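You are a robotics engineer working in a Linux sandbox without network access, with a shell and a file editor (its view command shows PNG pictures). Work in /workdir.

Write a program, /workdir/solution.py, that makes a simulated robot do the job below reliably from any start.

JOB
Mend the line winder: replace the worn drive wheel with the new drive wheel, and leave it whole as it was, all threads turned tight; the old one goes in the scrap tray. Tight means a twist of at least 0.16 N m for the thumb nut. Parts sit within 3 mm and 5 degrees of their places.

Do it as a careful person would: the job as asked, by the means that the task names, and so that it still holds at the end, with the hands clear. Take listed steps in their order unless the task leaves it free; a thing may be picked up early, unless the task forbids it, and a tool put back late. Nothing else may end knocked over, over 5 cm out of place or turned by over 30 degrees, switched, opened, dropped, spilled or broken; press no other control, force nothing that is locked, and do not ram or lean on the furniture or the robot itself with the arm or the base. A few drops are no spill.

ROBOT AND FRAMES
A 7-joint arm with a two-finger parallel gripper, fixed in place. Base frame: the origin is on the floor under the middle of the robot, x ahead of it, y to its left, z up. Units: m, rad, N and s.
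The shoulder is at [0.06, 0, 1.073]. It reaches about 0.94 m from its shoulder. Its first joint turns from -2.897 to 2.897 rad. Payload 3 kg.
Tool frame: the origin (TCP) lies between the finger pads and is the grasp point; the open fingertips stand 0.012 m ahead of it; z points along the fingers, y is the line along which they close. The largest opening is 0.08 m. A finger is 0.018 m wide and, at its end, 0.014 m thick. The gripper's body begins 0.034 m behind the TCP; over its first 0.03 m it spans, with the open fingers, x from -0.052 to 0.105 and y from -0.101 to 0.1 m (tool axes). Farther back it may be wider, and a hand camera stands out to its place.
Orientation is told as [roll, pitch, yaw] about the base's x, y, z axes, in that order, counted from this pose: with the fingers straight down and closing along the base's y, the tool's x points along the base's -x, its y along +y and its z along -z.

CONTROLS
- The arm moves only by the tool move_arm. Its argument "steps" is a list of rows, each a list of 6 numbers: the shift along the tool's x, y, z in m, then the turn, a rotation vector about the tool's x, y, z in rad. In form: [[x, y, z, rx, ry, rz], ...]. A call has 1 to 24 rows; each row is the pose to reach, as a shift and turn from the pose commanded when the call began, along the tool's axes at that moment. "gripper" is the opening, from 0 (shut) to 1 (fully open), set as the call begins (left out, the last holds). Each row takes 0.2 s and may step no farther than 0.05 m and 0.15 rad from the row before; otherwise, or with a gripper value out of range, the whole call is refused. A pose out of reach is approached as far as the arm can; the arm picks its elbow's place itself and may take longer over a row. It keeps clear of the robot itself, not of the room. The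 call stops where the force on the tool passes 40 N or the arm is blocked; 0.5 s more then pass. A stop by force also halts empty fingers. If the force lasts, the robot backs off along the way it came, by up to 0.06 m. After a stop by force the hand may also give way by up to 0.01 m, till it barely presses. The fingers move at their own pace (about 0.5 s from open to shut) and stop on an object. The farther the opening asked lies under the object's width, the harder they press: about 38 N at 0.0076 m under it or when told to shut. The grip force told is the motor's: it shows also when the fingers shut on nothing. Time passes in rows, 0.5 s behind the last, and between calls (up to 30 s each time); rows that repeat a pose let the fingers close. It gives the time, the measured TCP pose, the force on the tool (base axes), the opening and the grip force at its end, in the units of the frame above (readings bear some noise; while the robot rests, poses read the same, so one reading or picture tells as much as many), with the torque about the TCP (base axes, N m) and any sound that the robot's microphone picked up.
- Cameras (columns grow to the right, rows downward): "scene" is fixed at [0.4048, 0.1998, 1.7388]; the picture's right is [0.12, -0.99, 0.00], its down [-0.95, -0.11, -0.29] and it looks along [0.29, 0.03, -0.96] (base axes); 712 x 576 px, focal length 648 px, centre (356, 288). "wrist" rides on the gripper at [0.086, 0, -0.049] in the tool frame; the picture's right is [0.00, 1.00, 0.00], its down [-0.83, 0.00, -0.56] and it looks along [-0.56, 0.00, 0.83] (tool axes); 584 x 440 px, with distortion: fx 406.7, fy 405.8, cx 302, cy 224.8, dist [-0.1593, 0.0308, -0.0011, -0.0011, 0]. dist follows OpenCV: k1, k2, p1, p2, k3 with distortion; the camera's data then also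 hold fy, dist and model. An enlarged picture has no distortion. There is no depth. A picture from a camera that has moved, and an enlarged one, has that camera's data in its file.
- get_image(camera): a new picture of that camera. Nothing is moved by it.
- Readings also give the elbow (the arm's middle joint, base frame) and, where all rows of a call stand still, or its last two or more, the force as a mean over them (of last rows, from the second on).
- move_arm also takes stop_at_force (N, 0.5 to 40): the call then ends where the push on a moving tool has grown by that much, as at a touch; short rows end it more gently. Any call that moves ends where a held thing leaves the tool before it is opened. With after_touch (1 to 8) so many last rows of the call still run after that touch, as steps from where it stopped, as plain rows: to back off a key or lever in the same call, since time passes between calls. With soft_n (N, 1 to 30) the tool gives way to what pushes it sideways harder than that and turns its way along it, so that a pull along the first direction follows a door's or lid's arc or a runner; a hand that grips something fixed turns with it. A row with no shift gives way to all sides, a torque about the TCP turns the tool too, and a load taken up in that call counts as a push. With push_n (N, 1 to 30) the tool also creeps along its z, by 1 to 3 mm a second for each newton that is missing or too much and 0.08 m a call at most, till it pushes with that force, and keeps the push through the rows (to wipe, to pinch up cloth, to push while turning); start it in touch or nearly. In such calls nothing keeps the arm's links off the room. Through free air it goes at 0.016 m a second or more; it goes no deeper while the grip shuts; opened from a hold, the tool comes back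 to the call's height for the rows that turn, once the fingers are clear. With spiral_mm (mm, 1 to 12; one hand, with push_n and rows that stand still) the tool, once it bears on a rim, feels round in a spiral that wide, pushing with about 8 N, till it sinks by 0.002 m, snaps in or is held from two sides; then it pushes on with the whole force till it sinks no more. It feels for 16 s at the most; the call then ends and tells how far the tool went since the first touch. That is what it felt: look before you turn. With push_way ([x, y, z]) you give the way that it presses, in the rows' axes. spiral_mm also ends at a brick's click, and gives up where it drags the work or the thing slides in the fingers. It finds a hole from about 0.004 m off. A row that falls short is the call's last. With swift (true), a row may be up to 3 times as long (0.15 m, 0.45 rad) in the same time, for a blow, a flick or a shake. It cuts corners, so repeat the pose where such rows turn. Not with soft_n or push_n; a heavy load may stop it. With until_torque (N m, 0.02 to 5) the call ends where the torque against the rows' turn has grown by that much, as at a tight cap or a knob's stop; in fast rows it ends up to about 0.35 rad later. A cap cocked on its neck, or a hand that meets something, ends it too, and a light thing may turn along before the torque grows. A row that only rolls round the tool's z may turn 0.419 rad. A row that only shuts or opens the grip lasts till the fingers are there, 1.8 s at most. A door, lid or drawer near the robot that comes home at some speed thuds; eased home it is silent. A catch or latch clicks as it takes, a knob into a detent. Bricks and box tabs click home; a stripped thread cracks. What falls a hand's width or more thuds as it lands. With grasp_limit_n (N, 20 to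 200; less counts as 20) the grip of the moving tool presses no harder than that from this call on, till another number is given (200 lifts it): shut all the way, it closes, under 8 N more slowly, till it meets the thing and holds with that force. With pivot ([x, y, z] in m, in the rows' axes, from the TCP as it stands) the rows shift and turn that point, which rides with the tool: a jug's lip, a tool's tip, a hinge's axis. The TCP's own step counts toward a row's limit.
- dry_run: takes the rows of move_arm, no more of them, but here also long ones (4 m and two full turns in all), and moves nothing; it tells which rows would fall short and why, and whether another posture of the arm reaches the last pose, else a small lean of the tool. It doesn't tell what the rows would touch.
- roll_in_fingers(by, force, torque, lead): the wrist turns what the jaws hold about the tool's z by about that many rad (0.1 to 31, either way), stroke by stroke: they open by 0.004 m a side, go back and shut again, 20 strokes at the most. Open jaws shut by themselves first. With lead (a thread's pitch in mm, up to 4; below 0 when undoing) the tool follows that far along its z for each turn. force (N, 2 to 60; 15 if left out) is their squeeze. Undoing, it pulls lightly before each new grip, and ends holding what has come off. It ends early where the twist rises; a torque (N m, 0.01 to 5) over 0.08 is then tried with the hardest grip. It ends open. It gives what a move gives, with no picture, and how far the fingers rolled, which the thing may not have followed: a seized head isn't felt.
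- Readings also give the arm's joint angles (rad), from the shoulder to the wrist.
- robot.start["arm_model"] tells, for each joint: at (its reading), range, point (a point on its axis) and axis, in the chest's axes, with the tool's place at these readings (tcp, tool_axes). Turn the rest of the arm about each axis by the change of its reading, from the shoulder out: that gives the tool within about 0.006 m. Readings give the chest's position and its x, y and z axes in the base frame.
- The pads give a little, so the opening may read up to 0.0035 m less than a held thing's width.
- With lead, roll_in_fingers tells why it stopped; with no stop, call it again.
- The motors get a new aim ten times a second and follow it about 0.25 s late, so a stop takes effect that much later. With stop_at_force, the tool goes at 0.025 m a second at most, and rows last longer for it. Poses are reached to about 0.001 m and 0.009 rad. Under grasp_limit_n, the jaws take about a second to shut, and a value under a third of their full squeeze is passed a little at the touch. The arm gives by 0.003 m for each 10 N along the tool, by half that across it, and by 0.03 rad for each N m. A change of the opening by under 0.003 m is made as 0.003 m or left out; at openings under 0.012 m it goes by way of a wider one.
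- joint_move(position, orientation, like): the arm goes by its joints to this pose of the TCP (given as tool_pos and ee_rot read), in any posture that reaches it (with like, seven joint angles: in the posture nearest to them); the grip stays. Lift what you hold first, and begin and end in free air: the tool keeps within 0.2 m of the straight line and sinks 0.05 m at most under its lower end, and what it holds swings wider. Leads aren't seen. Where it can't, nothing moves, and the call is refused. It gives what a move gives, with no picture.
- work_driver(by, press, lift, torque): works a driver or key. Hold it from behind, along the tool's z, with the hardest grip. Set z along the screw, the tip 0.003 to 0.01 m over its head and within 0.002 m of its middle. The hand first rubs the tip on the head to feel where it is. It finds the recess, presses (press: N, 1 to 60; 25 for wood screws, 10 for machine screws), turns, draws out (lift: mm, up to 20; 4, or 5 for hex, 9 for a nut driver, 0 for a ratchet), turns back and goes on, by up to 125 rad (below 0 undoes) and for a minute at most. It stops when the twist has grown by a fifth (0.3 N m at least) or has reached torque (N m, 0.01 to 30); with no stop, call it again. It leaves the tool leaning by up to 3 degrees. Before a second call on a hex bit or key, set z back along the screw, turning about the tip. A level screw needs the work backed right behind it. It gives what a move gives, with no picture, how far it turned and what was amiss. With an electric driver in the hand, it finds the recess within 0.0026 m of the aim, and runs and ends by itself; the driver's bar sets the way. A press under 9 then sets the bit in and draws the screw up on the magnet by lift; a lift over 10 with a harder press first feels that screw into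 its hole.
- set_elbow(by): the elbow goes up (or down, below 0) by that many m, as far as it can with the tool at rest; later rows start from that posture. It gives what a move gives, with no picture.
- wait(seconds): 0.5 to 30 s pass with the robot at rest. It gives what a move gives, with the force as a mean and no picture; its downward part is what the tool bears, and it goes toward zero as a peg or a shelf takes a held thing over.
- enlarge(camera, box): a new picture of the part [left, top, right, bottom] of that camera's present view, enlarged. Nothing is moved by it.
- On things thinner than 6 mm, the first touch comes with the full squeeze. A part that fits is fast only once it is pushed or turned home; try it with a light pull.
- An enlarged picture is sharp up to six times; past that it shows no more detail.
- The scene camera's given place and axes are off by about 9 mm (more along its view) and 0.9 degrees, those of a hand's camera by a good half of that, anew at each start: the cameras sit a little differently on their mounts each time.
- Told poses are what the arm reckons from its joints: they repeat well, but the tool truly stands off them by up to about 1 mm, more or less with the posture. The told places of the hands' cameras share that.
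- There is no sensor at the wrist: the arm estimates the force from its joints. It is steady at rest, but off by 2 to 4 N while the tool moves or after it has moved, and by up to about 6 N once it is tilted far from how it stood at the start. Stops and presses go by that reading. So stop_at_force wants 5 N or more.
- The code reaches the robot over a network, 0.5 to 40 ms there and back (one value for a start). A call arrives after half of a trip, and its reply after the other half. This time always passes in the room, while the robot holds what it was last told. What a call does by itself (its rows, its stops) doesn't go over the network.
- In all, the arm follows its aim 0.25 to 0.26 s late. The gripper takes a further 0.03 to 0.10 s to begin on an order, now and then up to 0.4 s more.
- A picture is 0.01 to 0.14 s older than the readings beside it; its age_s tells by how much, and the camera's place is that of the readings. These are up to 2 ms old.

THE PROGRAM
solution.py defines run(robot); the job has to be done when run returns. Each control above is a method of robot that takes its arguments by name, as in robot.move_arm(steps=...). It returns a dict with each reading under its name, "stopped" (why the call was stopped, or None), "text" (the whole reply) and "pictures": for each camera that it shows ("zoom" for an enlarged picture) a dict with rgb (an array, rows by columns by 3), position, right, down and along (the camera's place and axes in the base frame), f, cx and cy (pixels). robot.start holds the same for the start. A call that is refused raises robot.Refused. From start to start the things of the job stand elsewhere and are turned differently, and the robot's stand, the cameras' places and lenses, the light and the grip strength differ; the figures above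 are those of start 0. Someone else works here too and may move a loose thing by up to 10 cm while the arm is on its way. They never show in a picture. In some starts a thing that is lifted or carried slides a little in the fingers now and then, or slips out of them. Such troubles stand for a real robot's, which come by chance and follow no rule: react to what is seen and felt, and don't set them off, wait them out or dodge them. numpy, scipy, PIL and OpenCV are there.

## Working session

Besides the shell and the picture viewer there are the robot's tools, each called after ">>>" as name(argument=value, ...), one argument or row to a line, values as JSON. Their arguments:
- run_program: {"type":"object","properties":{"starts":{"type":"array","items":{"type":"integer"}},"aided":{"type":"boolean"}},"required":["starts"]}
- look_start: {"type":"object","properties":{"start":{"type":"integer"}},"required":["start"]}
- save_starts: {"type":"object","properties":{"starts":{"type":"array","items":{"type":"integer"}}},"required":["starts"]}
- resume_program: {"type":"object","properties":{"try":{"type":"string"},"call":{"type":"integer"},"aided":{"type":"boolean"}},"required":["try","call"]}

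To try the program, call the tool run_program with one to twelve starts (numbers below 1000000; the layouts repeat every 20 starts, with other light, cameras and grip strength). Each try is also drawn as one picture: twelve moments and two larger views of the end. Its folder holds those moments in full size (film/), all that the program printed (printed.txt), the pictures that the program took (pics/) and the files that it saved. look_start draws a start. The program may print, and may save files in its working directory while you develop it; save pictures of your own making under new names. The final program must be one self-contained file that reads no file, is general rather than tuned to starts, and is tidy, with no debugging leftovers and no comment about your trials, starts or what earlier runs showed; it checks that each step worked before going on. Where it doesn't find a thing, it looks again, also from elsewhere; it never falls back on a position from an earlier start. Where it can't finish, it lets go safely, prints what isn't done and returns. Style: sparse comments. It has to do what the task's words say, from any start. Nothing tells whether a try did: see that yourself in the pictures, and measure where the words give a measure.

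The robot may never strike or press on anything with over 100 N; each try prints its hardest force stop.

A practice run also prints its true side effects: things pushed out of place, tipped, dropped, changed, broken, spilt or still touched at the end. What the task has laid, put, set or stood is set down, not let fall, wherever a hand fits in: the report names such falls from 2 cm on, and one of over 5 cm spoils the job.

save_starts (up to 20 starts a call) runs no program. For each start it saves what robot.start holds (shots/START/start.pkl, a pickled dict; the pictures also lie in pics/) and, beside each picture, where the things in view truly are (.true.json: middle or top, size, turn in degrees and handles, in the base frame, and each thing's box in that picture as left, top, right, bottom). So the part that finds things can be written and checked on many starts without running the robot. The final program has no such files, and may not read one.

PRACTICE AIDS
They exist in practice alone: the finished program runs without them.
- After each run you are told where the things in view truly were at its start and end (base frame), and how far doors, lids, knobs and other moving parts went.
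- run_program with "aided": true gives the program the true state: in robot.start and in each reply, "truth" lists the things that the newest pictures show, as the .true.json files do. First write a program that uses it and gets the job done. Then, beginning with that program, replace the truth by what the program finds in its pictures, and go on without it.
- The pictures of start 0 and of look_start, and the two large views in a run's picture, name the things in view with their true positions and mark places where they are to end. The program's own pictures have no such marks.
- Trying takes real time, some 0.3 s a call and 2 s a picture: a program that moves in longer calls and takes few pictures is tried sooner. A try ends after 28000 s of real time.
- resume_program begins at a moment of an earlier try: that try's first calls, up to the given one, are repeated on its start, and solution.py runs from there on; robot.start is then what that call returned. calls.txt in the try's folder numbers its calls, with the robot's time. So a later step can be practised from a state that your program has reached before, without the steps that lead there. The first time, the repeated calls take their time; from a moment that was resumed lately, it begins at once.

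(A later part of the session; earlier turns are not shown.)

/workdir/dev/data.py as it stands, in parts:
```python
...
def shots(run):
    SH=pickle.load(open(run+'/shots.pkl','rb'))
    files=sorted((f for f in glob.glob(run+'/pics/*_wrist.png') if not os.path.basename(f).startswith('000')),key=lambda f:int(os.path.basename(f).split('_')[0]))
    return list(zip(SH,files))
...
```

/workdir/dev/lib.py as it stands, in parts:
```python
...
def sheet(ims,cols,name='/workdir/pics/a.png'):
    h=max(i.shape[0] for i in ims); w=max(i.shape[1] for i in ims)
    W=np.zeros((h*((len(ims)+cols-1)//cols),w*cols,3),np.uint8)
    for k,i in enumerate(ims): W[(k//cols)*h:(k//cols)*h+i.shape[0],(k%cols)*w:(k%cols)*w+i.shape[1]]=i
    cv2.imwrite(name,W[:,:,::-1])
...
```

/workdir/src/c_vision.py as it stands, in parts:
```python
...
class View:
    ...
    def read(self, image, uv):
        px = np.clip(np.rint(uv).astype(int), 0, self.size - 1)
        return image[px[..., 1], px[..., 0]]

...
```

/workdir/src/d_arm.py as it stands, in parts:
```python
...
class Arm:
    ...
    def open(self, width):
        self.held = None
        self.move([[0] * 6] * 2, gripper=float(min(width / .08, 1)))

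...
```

>>> run_program(
  starts=[107,108,109,110,111,112,114,115],
  aided=true,
)

```text
start 107: the program ran to its end; ended at 541 s after 218 calls; force stops 0; side effects: none; picture: runs/013_start107/film.png
truly, at the start (base frame, m): new drive wheel middle [0.925, 0.076, 0.753], turned 43.0 degrees; wound spool middle [0.774, 0.194, 0.821], turned -45.0 degrees; clamp disc middle [0.774, 0.194, 0.852], turned -45.0 degrees; thumb nut middle [0.774, 0.194, 0.865], turned -45.0 degrees; worn drive wheel middle [0.774, 0.194, 0.783], turned -45.0 degrees; scrap top [0.537, 0.389, 0.744], turned -45.0 degrees
truly, at the end (base frame, m): new drive wheel middle [0.925, 0.076, 0.753], turned 43.0 degrees; wound spool middle [0.774, 0.194, 0.821], turned -45.0 degrees; clamp disc middle [0.786, 0.15, 0.766], turned -46.0 degrees; thumb nut middle [0.923, -0.003, 0.747], turned 47.0 degrees; worn drive wheel middle [0.774, 0.194, 0.783], turned -45.0 degrees; scrap top [0.537, 0.389, 0.744], turned -45.0 degrees; leaflet middle [0.988, 0.448, 0.873], turned -30.0 degrees; card of kite line middle [1.025, -0.141, 0.748], turned 41.0 degrees; roll of tail ribbon middle [1.121, -0.053, 0.749], turned -45.0 degrees; scrap tray middle [0.537, 0.389, 0.752], turned -45.0 degrees
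truly, parts that move: brown mailer left inner wall turns from 90 (shut) to 0 (open) degrees: -0 at the start, -0 to -0 on the way, -0 at the end; brown mailer left wall top turns from 90 (shut) to 0 (open) degrees: -0 at the start, -0 to -0 on the way, -0 at the end; brown mailer left outer wall turns from 90 (shut) to 0 (open) degrees: -0 at the start, -0 to -0 on the way, -0 at the end; brown mailer left back ear turns from 90 (shut) to 0 (open) degrees: 0 at the start, 0 to 0 on the way, 0 at the end; brown mailer left front ear turns from 90 (shut) to 0 (open) degrees: -0 at the start, -0 to -0 on the way, -0 at the end; brown mailer left lid wing turns from 90 (shut) to 0 (open) degrees: 0 at the start, 0 to 0 on the way, 0 at the end
Trying again: test drop.
Trying again: test drop.
Trying again: the clamp disc lies where the hand cannot take it.
Trying again: the clamp disc lies where the hand cannot take it.
Trying again: the clamp disc lies where the hand cannot take it.
Trying again: the clamp disc lies where the hand cannot take it.
Trying again: the clamp disc lies where the hand cannot take it.
Trying again: the clamp disc lies where the hand cannot take it.
Trying again: the clamp disc lies where the hand cannot take it.
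Trying again: the clamp disc lies where the hand cannot take it.
Trying again: the clamp disc lies where the hand cannot take it.
Trying again: the clamp disc lies where the hand cannot take it.
Trying again: the clamp disc lies where the hand cannot take it.
Giving up: the clamp disc could not be put in its place. Not done: take the clamp disc off, take the wound spool off, scrap the worn drive wheel, put the new drive wheel on, put the wound spool on, put the clamp disc on, turn the thumb nut tight.

start 108: the program ran to its end; ended at 564 s after 244 calls; force stops 0; side effects: none; picture: runs/013_start108/film.png
truly, at the start (base frame, m): new drive wheel middle [0.805, 0.077, 0.753], turned -48.0 degrees; wound spool middle [0.668, 0.23, 0.821], turned -45.0 degrees; clamp disc middle [0.668, 0.23, 0.852], turned -45.0 degrees; thumb nut middle [0.668, 0.23, 0.865], turned -45.0 degrees; worn drive wheel middle [0.668, 0.23, 0.783], turned -45.0 degrees; scrap top [0.431, 0.424, 0.744], turned -45.0 degrees
truly, at the end (base frame, m): new drive wheel middle [0.805, 0.077, 0.753], turned -48.0 degrees; wound spool middle [0.668, 0.23, 0.821], turned -45.0 degrees; clamp disc middle [0.673, 0.183, 0.766], turned -37.0 degrees; thumb nut middle [0.768, 0.202, 0.747], turned 30.0 degrees; worn drive wheel middle [0.668, 0.23, 0.783], turned -45.0 degrees; leaflet middle [0.876, 0.445, 0.873], turned -32.0 degrees; scrap tray middle [0.431, 0.424, 0.752], turned -45.0 degrees
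truly, parts that move: brown mailer left inner wall turns from 90 (shut) to 0 (open) degrees: -0 at the start, -0 to -0 on the way, -0 at the end; brown mailer left wall top turns from 90 (shut) to 0 (open) degrees: -0 at the start, -0 to -0 on the way, -0 at the end; brown mailer left outer wall turns from 90 (shut) to 0 (open) degrees: -0 at the start, -0 to -0 on the way, -0 at the end; brown mailer left front ear turns from 90 (shut) to 0 (open) degrees: -0 at the start, -0 to -0 on the way, -0 at the end; brown mailer left back ear turns from 90 (shut) to 0 (open) degrees: 0 at the start, 0 to 0 on the way, 0 at the end; brown mailer left lid wing turns from 90 (shut) to 0 (open) degrees: 0 at the start, 0 to 0 on the way, 0 at the end; brown mailer front wall turns from 90 (shut) to 0 (open) degrees: 0 at the start, 0 to 0 on the way, 0 at the end; brown mailer back wall turns from 90 (shut) to 0 (open) degrees: -0 at the start, -0 to -0 on the way, -0 at the end
Trying again: test drop.
Trying again: the thumb nut is not where it was.
Trying again: test drop.
Trying again: the clamp disc lies where the hand cannot take it.
Trying again: the clamp disc lies where the hand cannot take it.
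Trying again: the clamp disc lies where the hand cannot take it.
Trying again: the clamp disc lies where the hand cannot take it.
Trying again: the clamp disc lies where the hand cannot take it.
Trying again: the clamp disc lies where the hand cannot take it.
Trying again: the clamp disc lies where the hand cannot take it.
Trying again: the clamp disc lies where the hand cannot take it.
Trying again: the clamp disc lies where the hand cannot take it.
Trying again: the clamp disc lies where the hand cannot take it.
Trying again: the clamp disc lies where the hand cannot take it.
Giving up: the clamp disc could not be put in its place. Not done: take the clamp disc off, take the wound spool off, scrap the worn drive wheel, put the new drive wheel on, put the wound spool on, put the clamp disc on, turn the thumb nut tight.

start 109: the program ran to its end; ended at 824 s after 474 calls; force stops 0; side effects: none; picture: runs/013_start109/film.png
truly, at the start (base frame, m): new drive wheel middle [0.706, 0.045, 0.753], turned 13.0 degrees; wound spool middle [0.704, 0.194, 0.821], turned -45.0 degrees; clamp disc middle [0.704, 0.194, 0.852], turned -45.0 degrees; thumb nut middle [0.704, 0.194, 0.865], turned -45.0 degrees; worn drive wheel middle [0.704, 0.194, 0.783], turned -45.0 degrees; scrap top [0.467, 0.389, 0.744], turned -45.0 degrees; scrap tray middle [0.467, 0.389, 0.752], turned -45.0 degrees
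truly, at the end (base frame, m): new drive wheel middle [0.703, 0.195, 0.783], turned -21.0 degrees; wound spool middle [0.703, 0.195, 0.821], turned 86.0 degrees; clamp disc middle [0.704, 0.194, 0.852], turned 18.0 degrees; thumb nut middle [0.704, 0.194, 0.873], turned 142.0 degrees; worn drive wheel middle [0.467, 0.39, 0.757], turned -78.0 degrees; scrap top [0.466, 0.389, 0.744], turned -45.0 degrees; leaflet middle [0.913, 0.471, 0.873], turned -37.0 degrees; scrap tray middle [0.466, 0.389, 0.752], turned -45.0 degrees
truly, parts that move: brown mailer left inner wall turns from 90 (shut) to 0 (open) degrees: -0 at the start, -0 to -0 on the way, -0 at the end; brown mailer left wall top turns from 90 (shut) to 0 (open) degrees: -0 at the start, -0 to -0 on the way, -0 at the end; brown mailer left outer wall turns from 90 (shut) to 0 (open) degrees: -0 at the start, -0 to -0 on the way, -0 at the end; brown mailer left front ear turns from 90 (shut) to 0 (open) degrees: -0 at the start, -0 to -0 on the way, -0 at the end; brown mailer left back ear turns from 90 (shut) to 0 (open) degrees: 0 at the start, 0 to 0 on the way, 0 at the end; brown mailer back wall turns from 90 (shut) to 0 (open) degrees: -0 at the start, -0 to -0 on the way, -0 at the end
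Trying again: test drop.
Trying again: test drop.
Trying again: test drop.
Trying again: test drop.
Trying again: test drop.
Trying again: test drop.
Trying again: test drop.
Trying again: test drop.
The line winder is mended.

start 110: the program ran to its end; ended at 749 s after 403 calls; force stops 0; side effects: lw worn was dropped, not set down; lw nut was dropped, not set down; lw wheel was dropped, not set down; picture: runs/013_start110/film.png
truly, at the start (base frame, m): new drive wheel middle [0.806, 0.105, 0.753], turned 119.0 degrees; wound spool middle [0.633, 0.194, 0.821], turned -45.0 degrees; clamp disc middle [0.633, 0.194, 0.852], turned -45.0 degrees; thumb nut middle [0.633, 0.194, 0.865], turned -45.0 degrees; worn drive wheel middle [0.633, 0.194, 0.783], turned -45.0 degrees; scrap top [0.396, 0.389, 0.744], turned -45.0 degrees
truly, at the end (base frame, m): new drive wheel middle [0.633, 0.194, 0.783], turned 146.0 degrees; wound spool middle [0.633, 0.194, 0.821], turned -27.0 degrees; clamp disc middle [0.633, 0.194, 0.852], turned 28.0 degrees; thumb nut middle [0.633, 0.194, 0.873], turned -9.0 degrees; worn drive wheel middle [0.396, 0.389, 0.757], turned -48.0 degrees; scrap top [0.396, 0.389, 0.744], turned -45.0 degrees; leaflet middle [0.724, 0.539, 0.873], turned -30.0 degrees; scrap tray middle [0.396, 0.389, 0.752], turned -45.0 degrees
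truly, parts that move: brown mailer left inner wall turns from 90 (shut) to 0 (open) degrees: -0 at the start, -0 to -0 on the way, -0 at the end; brown mailer left wall top turns from 90 (shut) to 0 (open) degrees: -0 at the start, -0 to -0 on the way, -0 at the end; brown mailer left outer wall turns from 90 (shut) to 0 (open) degrees: -0 at the start, -0 to -0 on the way, -0 at the end
Trying again: test drop.
Trying again: test drop.
Trying again: test drop.
Trying again: test drop.
Trying again: test drop.
Trying again: test drop.
Trying again: test drop.
Trying again: test drop.
The line winder is mended.

start 111: the program ran to its end; ended at 923 s after 464 calls; force stops 0; side effects: lw worn was dropped, not set down; picture: runs/013_start111/film.png
truly, at the start (base frame, m): new drive wheel middle [0.856, 0.107, 0.753], turned 142.0 degrees; wound spool middle [0.739, 0.23, 0.821], turned -45.0 degrees; clamp disc middle [0.739, 0.23, 0.852], turned -45.0 degrees; thumb nut middle [0.739, 0.23, 0.865], turned -45.0 degrees; worn drive wheel middle [0.739, 0.23, 0.783], turned -45.0 degrees; scrap top [0.502, 0.424, 0.744], turned -45.0 degrees
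truly, at the end (base frame, m): new drive wheel middle [0.88, 0.243, 0.764], turned 141.0 degrees; thumb nut middle [0.767, 0.13, 0.747], turned 50.0 degrees; worn drive wheel middle [0.502, 0.426, 0.757], turned -25.0 degrees; scrap top [0.502, 0.424, 0.744], turned -45.0 degrees; leaflet middle [0.788, 0.499, 0.873], turned -46.0 degrees; roll of tail ribbon middle [1.085, -0.018, 0.749], turned -45.0 degrees; card of kite line middle [0.99, -0.106, 0.748], turned 41.0 degrees; scrap tray middle [0.502, 0.424, 0.752], turned -45.0 degrees
truly, parts that move: brown mailer left inner wall turns from 90 (shut) to 0 (open) degrees: -0 at the start, -0 to -0 on the way, -0 at the end
Trying again: test drop.
Trying again: test drop.
Trying again: test drop.
Trying again: test drop.
Trying again: test drop.
Trying again: stopped in row 8: the arm was blocked (forearm on something outside); the commanded pose is now the measured one.
Trying again: stopped in row 5: the arm was blocked (forearm on something outside); the commanded pose is now the measured one.
Trying again: the new drive wheel is not where it was.
Trying again: the new drive wheel is not where it was.
Trying again: the new drive wheel is not where it was.
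Giving up: the new drive wheel could not be put in its place. Not done: put the new drive wheel on, put the wound spool on, put the clamp disc on, turn the thumb nut tight.

start 112: the program ran to its end; ended at 811 s after 451 calls; force stops 0; side effects: none; picture: runs/013_start112/film.png
truly, at the start (base frame, m): new drive wheel middle [0.687, 0.102, 0.753], turned -167.0 degrees; wound spool middle [0.739, 0.23, 0.821], turned -45.0 degrees; clamp disc middle [0.739, 0.23, 0.852], turned -45.0 degrees; thumb nut middle [0.739, 0.23, 0.865], turned -45.0 degrees; worn drive wheel middle [0.739, 0.23, 0.783], turned -45.0 degrees; scrap top [0.502, 0.424, 0.744], turned -45.0 degrees
truly, at the end (base frame, m): new drive wheel middle [0.739, 0.229, 0.783], turned -46.0 degrees; wound spool middle [0.739, 0.23, 0.821], turned -131.0 degrees; clamp disc middle [0.738, 0.23, 0.852], turned -38.0 degrees; thumb nut middle [0.739, 0.23, 0.873], turned -57.0 degrees; worn drive wheel middle [0.502, 0.425, 0.757], turned -30.0 degrees; scrap top [0.502, 0.424, 0.744], turned -45.0 degrees; leaflet middle [0.838, 0.572, 0.873], turned -64.0 degrees; scrap tray middle [0.502, 0.424, 0.752], turned -45.0 degrees
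truly, parts that move: brown mailer left inner wall turns from 90 (shut) to 0 (open) degrees: -0 at the start, -0 to -0 on the way, -0 at the end; brown mailer left wall top turns from 90 (shut) to 0 (open) degrees: -0 at the start, -0 to -0 on the way, -0 at the end; brown mailer left outer wall turns from 90 (shut) to 0 (open) degrees: -0 at the start, -0 to -0 on the way, -0 at the end; brown mailer left front ear turns from 90 (shut) to 0 (open) degrees: -0 at the start, -0 to -0 on the way, -0 at the end; brown mailer left back ear turns from 90 (shut) to 0 (open) degrees: 0 at the start, 0 to 0 on the way, 0 at the end; brown mailer back wall turns from 90 (shut) to 0 (open) degrees: -0 at the start, -0 to -0 on the way, -0 at the end
Trying again: test drop.
Trying again: test drop.
Trying again: test drop.
Trying again: test drop.
Trying again: test drop.
Trying again: test drop.
Trying again: test drop.
Trying again: test drop.
The line winder is mended.

start 114: the program ran to its end; ended at 433 s after 162 calls; force stops 0; side effects: lw spool on the floor; picture: runs/013_start114/film.png
truly, at the start (base frame, m): new drive wheel middle [0.776, 0.028, 0.753], turned 34.0 degrees; wound spool middle [0.704, 0.194, 0.821], turned -45.0 degrees; clamp disc middle [0.704, 0.194, 0.852], turned -45.0 degrees; thumb nut middle [0.704, 0.194, 0.865], turned -45.0 degrees; worn drive wheel middle [0.704, 0.194, 0.783], turned -45.0 degrees; scrap top [0.467, 0.389, 0.744], turned -45.0 degrees
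truly, at the end (base frame, m): new drive wheel middle [0.776, 0.028, 0.753], turned 34.0 degrees; wound spool middle [0.919, -0.401, 0.025], turned 79.0 degrees; clamp disc middle [0.732, 0.106, 0.746], turned -15.0 degrees; thumb nut middle [0.803, 0.166, 0.747], turned -151.0 degrees; worn drive wheel middle [0.704, 0.194, 0.783], turned -45.0 degrees; leaflet middle [0.807, 0.412, 0.873], turned -29.0 degrees; scrap tray middle [0.467, 0.389, 0.752], turned -45.0 degrees
truly, parts that move: brown mailer left inner wall turns from 90 (shut) to 0 (open) degrees: -0 at the start, -0 to -0 on the way, -0 at the end; brown mailer left wall top turns from 90 (shut) to 0 (open) degrees: -0 at the start, -0 to -0 on the way, -0 at the end; brown mailer left back ear turns from 90 (shut) to 0 (open) degrees: 0 at the start, 0 to 0 on the way, 0 at the end; brown mailer left outer wall turns from 90 (shut) to 0 (open) degrees: -0 at the start, -0 to -0 on the way, -0 at the end; brown mailer left lid wing turns from 90 (shut) to 0 (open) degrees: 0 at the start, 0 to 0 on the way, 0 at the end; brown mailer left front ear turns from 90 (shut) to 0 (open) degrees: -0 at the start, -0 to -0 on the way, -0 at the end; brown mailer front wall turns from 90 (shut) to 0 (open) degrees: 0 at the start, 0 to 0 on the way, 0 at the end
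Trying again: test drop.
Trying again: test drop.
Trying again: test drop.
Giving up: the wound spool was not found. Not done: take the wound spool off, scrap the worn drive wheel, put the new drive wheel on, put the wound spool on, put the clamp disc on, turn the thumb nut tight.

start 115: the program ran to its end; ended at 542 s after 274 calls; force stops 0; side effects: none; picture: runs/013_start115/film.png
truly, at the start (base frame, m): new drive wheel middle [0.751, -0.021, 0.753], turned 119.0 degrees; wound spool middle [0.81, 0.088, 0.821], turned -45.0 degrees; clamp disc middle [0.81, 0.088, 0.852], turned -45.0 degrees; thumb nut middle [0.81, 0.088, 0.865], turned -45.0 degrees; worn drive wheel middle [0.81, 0.088, 0.783], turned -45.0 degrees; scrap top [0.573, 0.283, 0.744], turned -45.0 degrees
truly, at the end (base frame, m): new drive wheel middle [0.751, -0.021, 0.753], turned 119.0 degrees; wound spool middle [1.057, -0.207, 0.772], turned 169.0 degrees; clamp disc middle [0.808, -0.022, 0.746], turned -36.0 degrees; thumb nut middle [0.835, 0.01, 0.747], turned 52.0 degrees; worn drive wheel middle [0.81, 0.088, 0.783], turned -45.0 degrees; scrap top [0.573, 0.283, 0.744], turned -45.0 degrees; card of kite line middle [1.064, -0.254, 0.748], turned 37.0 degrees; roll of tail ribbon middle [1.156, -0.159, 0.749], turned -45.0 degrees; brown mailer left inner wall middle [1.143, -0.319, 0.741], turned to -0.0 degrees (shut 90.0, open 0.0); brown mailer left wall top middle [1.165, -0.341, 0.741], turned to -0.0 degrees (shut 90.0, open 0.0)
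truly, parts that move: brown mailer left inner wall turns from 90 (shut) to 0 (open) degrees: -0 at the start, -0 to -0 on the way, -0 at the end; brown mailer left wall top turns from 90 (shut) to 0 (open) degrees: -0 at the start, -0 to -0 on the way, -0 at the end; brown mailer left outer wall turns from 90 (shut) to 0 (open) degrees: -0 at the start, -0 to -0 on the way, -0 at the end; brown mailer left front ear turns from 90 (shut) to 0 (open) degrees: -0 at the start, -0 to -0 on the way, -0 at the end
Trying again: test drop.
Trying again: test drop.
Trying again: test drop.
Trying again: the wound spool lies where the hand cannot take it.
Trying again: the wound spool lies where the hand cannot take it.
Trying again: the wound spool lies where the hand cannot take it.
Trying again: the wound spool lies where the hand cannot take it.
Trying again: the wound spool lies where the hand cannot take it.
Trying again: the wound spool lies where the hand cannot take it.
Trying again: the wound spool lies where the hand cannot take it.
Trying again: the wound spool lies where the hand cannot take it.
Trying again: the wound spool lies where the hand cannot take it.
Trying again: the wound spool lies where the hand cannot take it.
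Trying again: the wound spool lies where the hand cannot take it.
Giving up: the wound spool could not be put in its place. Not done: take the wound spool off, scrap the worn drive wheel, put the new drive wheel on, put the wound spool on, put the clamp disc on, turn the thumb nut tight.
```

```bash
cd /workdir; for r in runs/013_*; do echo $r; awk '/DROP/{d=$0; sub(/.*DROP/,"",d); sub(/from [^r]*rel spindle/,"",d); w=1} w&&/search ->|search RAISED/{s=$0; sub(/.*search/,"",s); print d, s; w=0}' $r/log.txt | sed 's/ drive wheel//; s/ttilt/tt/' | cut -c1-150; done
```

```text
runs/013_start107
 ('thumb nut', False)  [0.019 -0.069 0.156] tilt 0  -> thumb [0.9227 -0.0033 0.7476] tilt 0 err[-0.3 -0.3 0.6] tt 180
 ('clamp disc', False)  [0.013 -0.046 0.155] tilt 0  -> clamp [0.7857 0.1499 0.7646] tilt 0 err[-0.3 -0.1 -1.4] tt 0
runs/013_start108
 ('thumb nut', False)  [0.099 -0.028 0.132] tilt 0  -> thumb [0.8955 -0.1261 0.7630] tilt 67 err[127.5 -328.1 16.0] tt 0
 ('clamp disc', False)  [0.006 -0.046 0.155] tilt 0  -> clamp [0.6736 0.1828 0.7644] tilt 0 err[0.6 -0.2 -1.6] tt 0
runs/013_start109
 ('thumb nut', False)  [0.099 -0.028 0.061] tilt 0  -> thumb [0.8026 0.1672 0.7472] tilt 0 err[-0.4 1.2 0.2] tt 0
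 ('clamp disc', False)  [0.046 -0.079 0.155] tilt 0  -> clamp [0.7500 0.1165 0.7462] tilt 0 err[-0.0 1.5 0.2] tt 0
 ('wound spool', False)  [0.113 0.070 0.103] tilt 0  -> wound [0.7951 0.2747 0.7639] tilt 89 err[0.1 1.7 -1.1] tt 90
 ('worn', False)  [-0.046 0.037 0.161] tilt 0  -> worn [0.6571 0.2333 0.7982] tilt 0 err[0.1 1.3 -0.8] tt 0
 ('new', True)  [0.002 -0.092 0.164] tilt 0  -> new [0.6908 -0.0176 0.7532] tilt 0 err[0.8 1.4 0.2] tt 0
 ('wound spool', True)  [0.053 0.019 0.176] tilt 0  -> wound [0.8631 0.2686 0.7645] tilt 89 err[-0.9 1.6 -0.5] tt 90
 ('clamp disc', True)  [0.045 -0.078 0.099] tilt 0  -> clamp [0.7488 0.1174 0.7462] tilt 0 err[-0.2 1.4 0.2] tt 0
 ('thumb nut', True)  [0.099 -0.029 0.043] tilt 0  -> thumb [0.8020 0.1675 0.7472] tilt 0 err[0.0 1.5 0.2] tt 0
runs/013_start110
 ('thumb nut', False)  [0.006 -0.001 0.157] tilt 0  -> thumb [0.7730 0.1323 0.7475] tilt 0 err[1.0 -0.7 0.5] tt 180
 ('clamp disc', False)  [0.026 -0.050 0.155] tilt 0  -> clamp [0.7009 0.0988 0.7465] tilt 0 err[-0.1 -0.2 0.5] tt 180
 ('wound spool', False)  [0.113 0.071 0.078] tilt 0  -> wound [0.8004 0.3020 0.7655] tilt 0 err[0.4 1.0 0.5] tt 0
 ('worn', False)  [-0.237 0.195 0.150] tilt 0  -> worn [0.3947 0.3901 0.7575] tilt 0 err[-1.3 1.1 0.5] tt 0
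 ('new', True)  [0.039 -0.016 0.183] tilt 43  -> new [0.8445 0.1525 0.7535] tilt 0 err[1.5 1.5 0.5] tt 0
 ('wound spool', True)  [0.167 0.108 0.178] tilt 0  -> wound [0.8006 0.3020 0.7655] tilt 0 err[0.6 1.0 0.5] tt 0
 ('clamp disc', True)  [0.054 -0.076 0.158] tilt 0  -> clamp [0.6900 0.1174 0.7465] tilt 0 err[1.0 0.4 0.5] tt 180
 ('thumb nut', True)  [0.054 -0.025 0.159] tilt 0  -> thumb [0.7157 0.1454 0.7475] tilt 0 err[0.7 -0.6 0.5] tt 0
runs/013_start111
 ('thumb nut', False)  [0.028 -0.099 0.108] tilt 0  -> thumb [0.7662 0.1311 0.7479] tilt 0 err[-0.8 1.1 0.9] tt 0
 ('clamp disc', False)  [0.085 -0.042 0.084] tilt 0  -> clamp [0.8252 0.1890 0.7469] tilt 0 err[0.2 1.0 0.9] tt 0
 ('wound spool', False)  [-0.085 -0.070 0.090] tilt 0  -> wound [0.6684 0.1248 0.7659] tilt 0 err[0.4 1.8 0.9] tt 0
 ('worn', False)  [-0.236 0.195 0.164] tilt 0  -> worn [0.5025 0.4267 0.7579] tilt 0 err[0.5 0.7 0.9] tt 0
 ('new', True)  [0.065 -0.051 0.181] tilt 43  -> new [0.9093 0.2135 0.7509] tilt 179 err[0.3 1.5 -2.1] tt 180
runs/013_start112
 ('thumb nut', False)  [0.028 -0.099 0.145] tilt 0  -> thumb [0.7674 0.1308 0.7473] tilt 0 err[0.4 -0.2 0.3] tt 0
 ('clamp disc', False)  [0.068 -0.057 0.155] tilt 0  -> clamp [0.8044 0.1746 0.7463] tilt 0 err[0.4 0.6 0.3] tt 0
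 ('wound spool', False)  [0.127 -0.084 0.091] tilt 0  -> wound [0.8626 0.1251 0.7653] tilt 0 err[-0.4 0.1 0.3] tt 0
 ('worn', False)  [-0.118 0.098 0.162] tilt 0  -> worn [0.6205 0.3275 0.7983] tilt 0 err[-0.5 0.5 -0.7] tt 0
 ('new', True)  [-0.051 -0.128 0.120] tilt 0  -> new [0.6874 0.1022 0.7533] tilt 0 err[0.4 0.2 0.3] tt 0
 ('wound spool', True)  [0.123 -0.107 0.119] tilt 0  -> wound [0.8513 0.1806 0.7653] tilt 0 err[0.3 0.6 0.3] tt 0
 ('clamp disc', True)  [0.065 -0.056 0.122] tilt 0  -> clamp [0.8036 0.1740 0.7463] tilt 0 err[-0.4 1.0 0.3] tt 0
 ('thumb nut', True)  [0.028 -0.099 0.125] tilt 0  -> thumb [0.7668 0.1317 0.7473] tilt 0 err[-0.2 0.7 0.3] tt 0
runs/013_start114
 ('thumb nut', False)  [0.099 -0.028 0.121] tilt 0  -> thumb [0.8034 0.1652 0.7474] tilt 0 err[0.4 -0.8 0.4] tt 0
 ('clamp disc', False)  [0.009 -0.068 0.155] tilt 0  -> clamp [0.7323 0.1061 0.7464] tilt 0 err[0.3 0.1 0.4] tt 0
 ('wound spool', False)  [-0.040 -0.056 0.189] tilt 43  RAISED Trouble the wound spool was not found
runs/013_start115
 ('thumb nut', False)  [0.021 -0.075 0.158] tilt 0  -> thumb [0.8350 0.0088 0.7417] tilt 2 err[-0.0 -1.2 -5.3] tt 180
 ('clamp disc', False)  [0.010 -0.094 0.156] tilt 0  -> clamp [0.8070 -0.0232 0.7459] tilt 0 err[-1.0 -1.2 -0.1] tt 0
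 ('wound spool', False)  [0.045 -0.057 0.187] tilt 43  -> wound [1.0550 -0.2092 0.7739] tilt 65 err[-2.0 -2.2 1.9] tt 109
```

```bash
cd /workdir; cat > dev/last.py <<'E'
exec(open('dev/data.py').read().split('M={')[0]); exec('def shots'+open('dev/data.py').read().split('def shots')[1].split('def items')[0])
import sys
ims=[]
for a in sys.argv[1:]:
    r,k=a.split(':'); S=shots('runs/'+r)
    s,f=S[int(k)] if int(k)<0 else [x for x in S if x[0]['call']>=int(k)][0]
    ims.append(np.array(Image.open(f).convert('RGB')))
sheet(ims,2)
E
python3 dev/last.py 013_start107:-1 013_start107:-2 013_start108:-1 013_start108:-2 013_start111:-1 013_start111:-2
```

```text
(no output)
```

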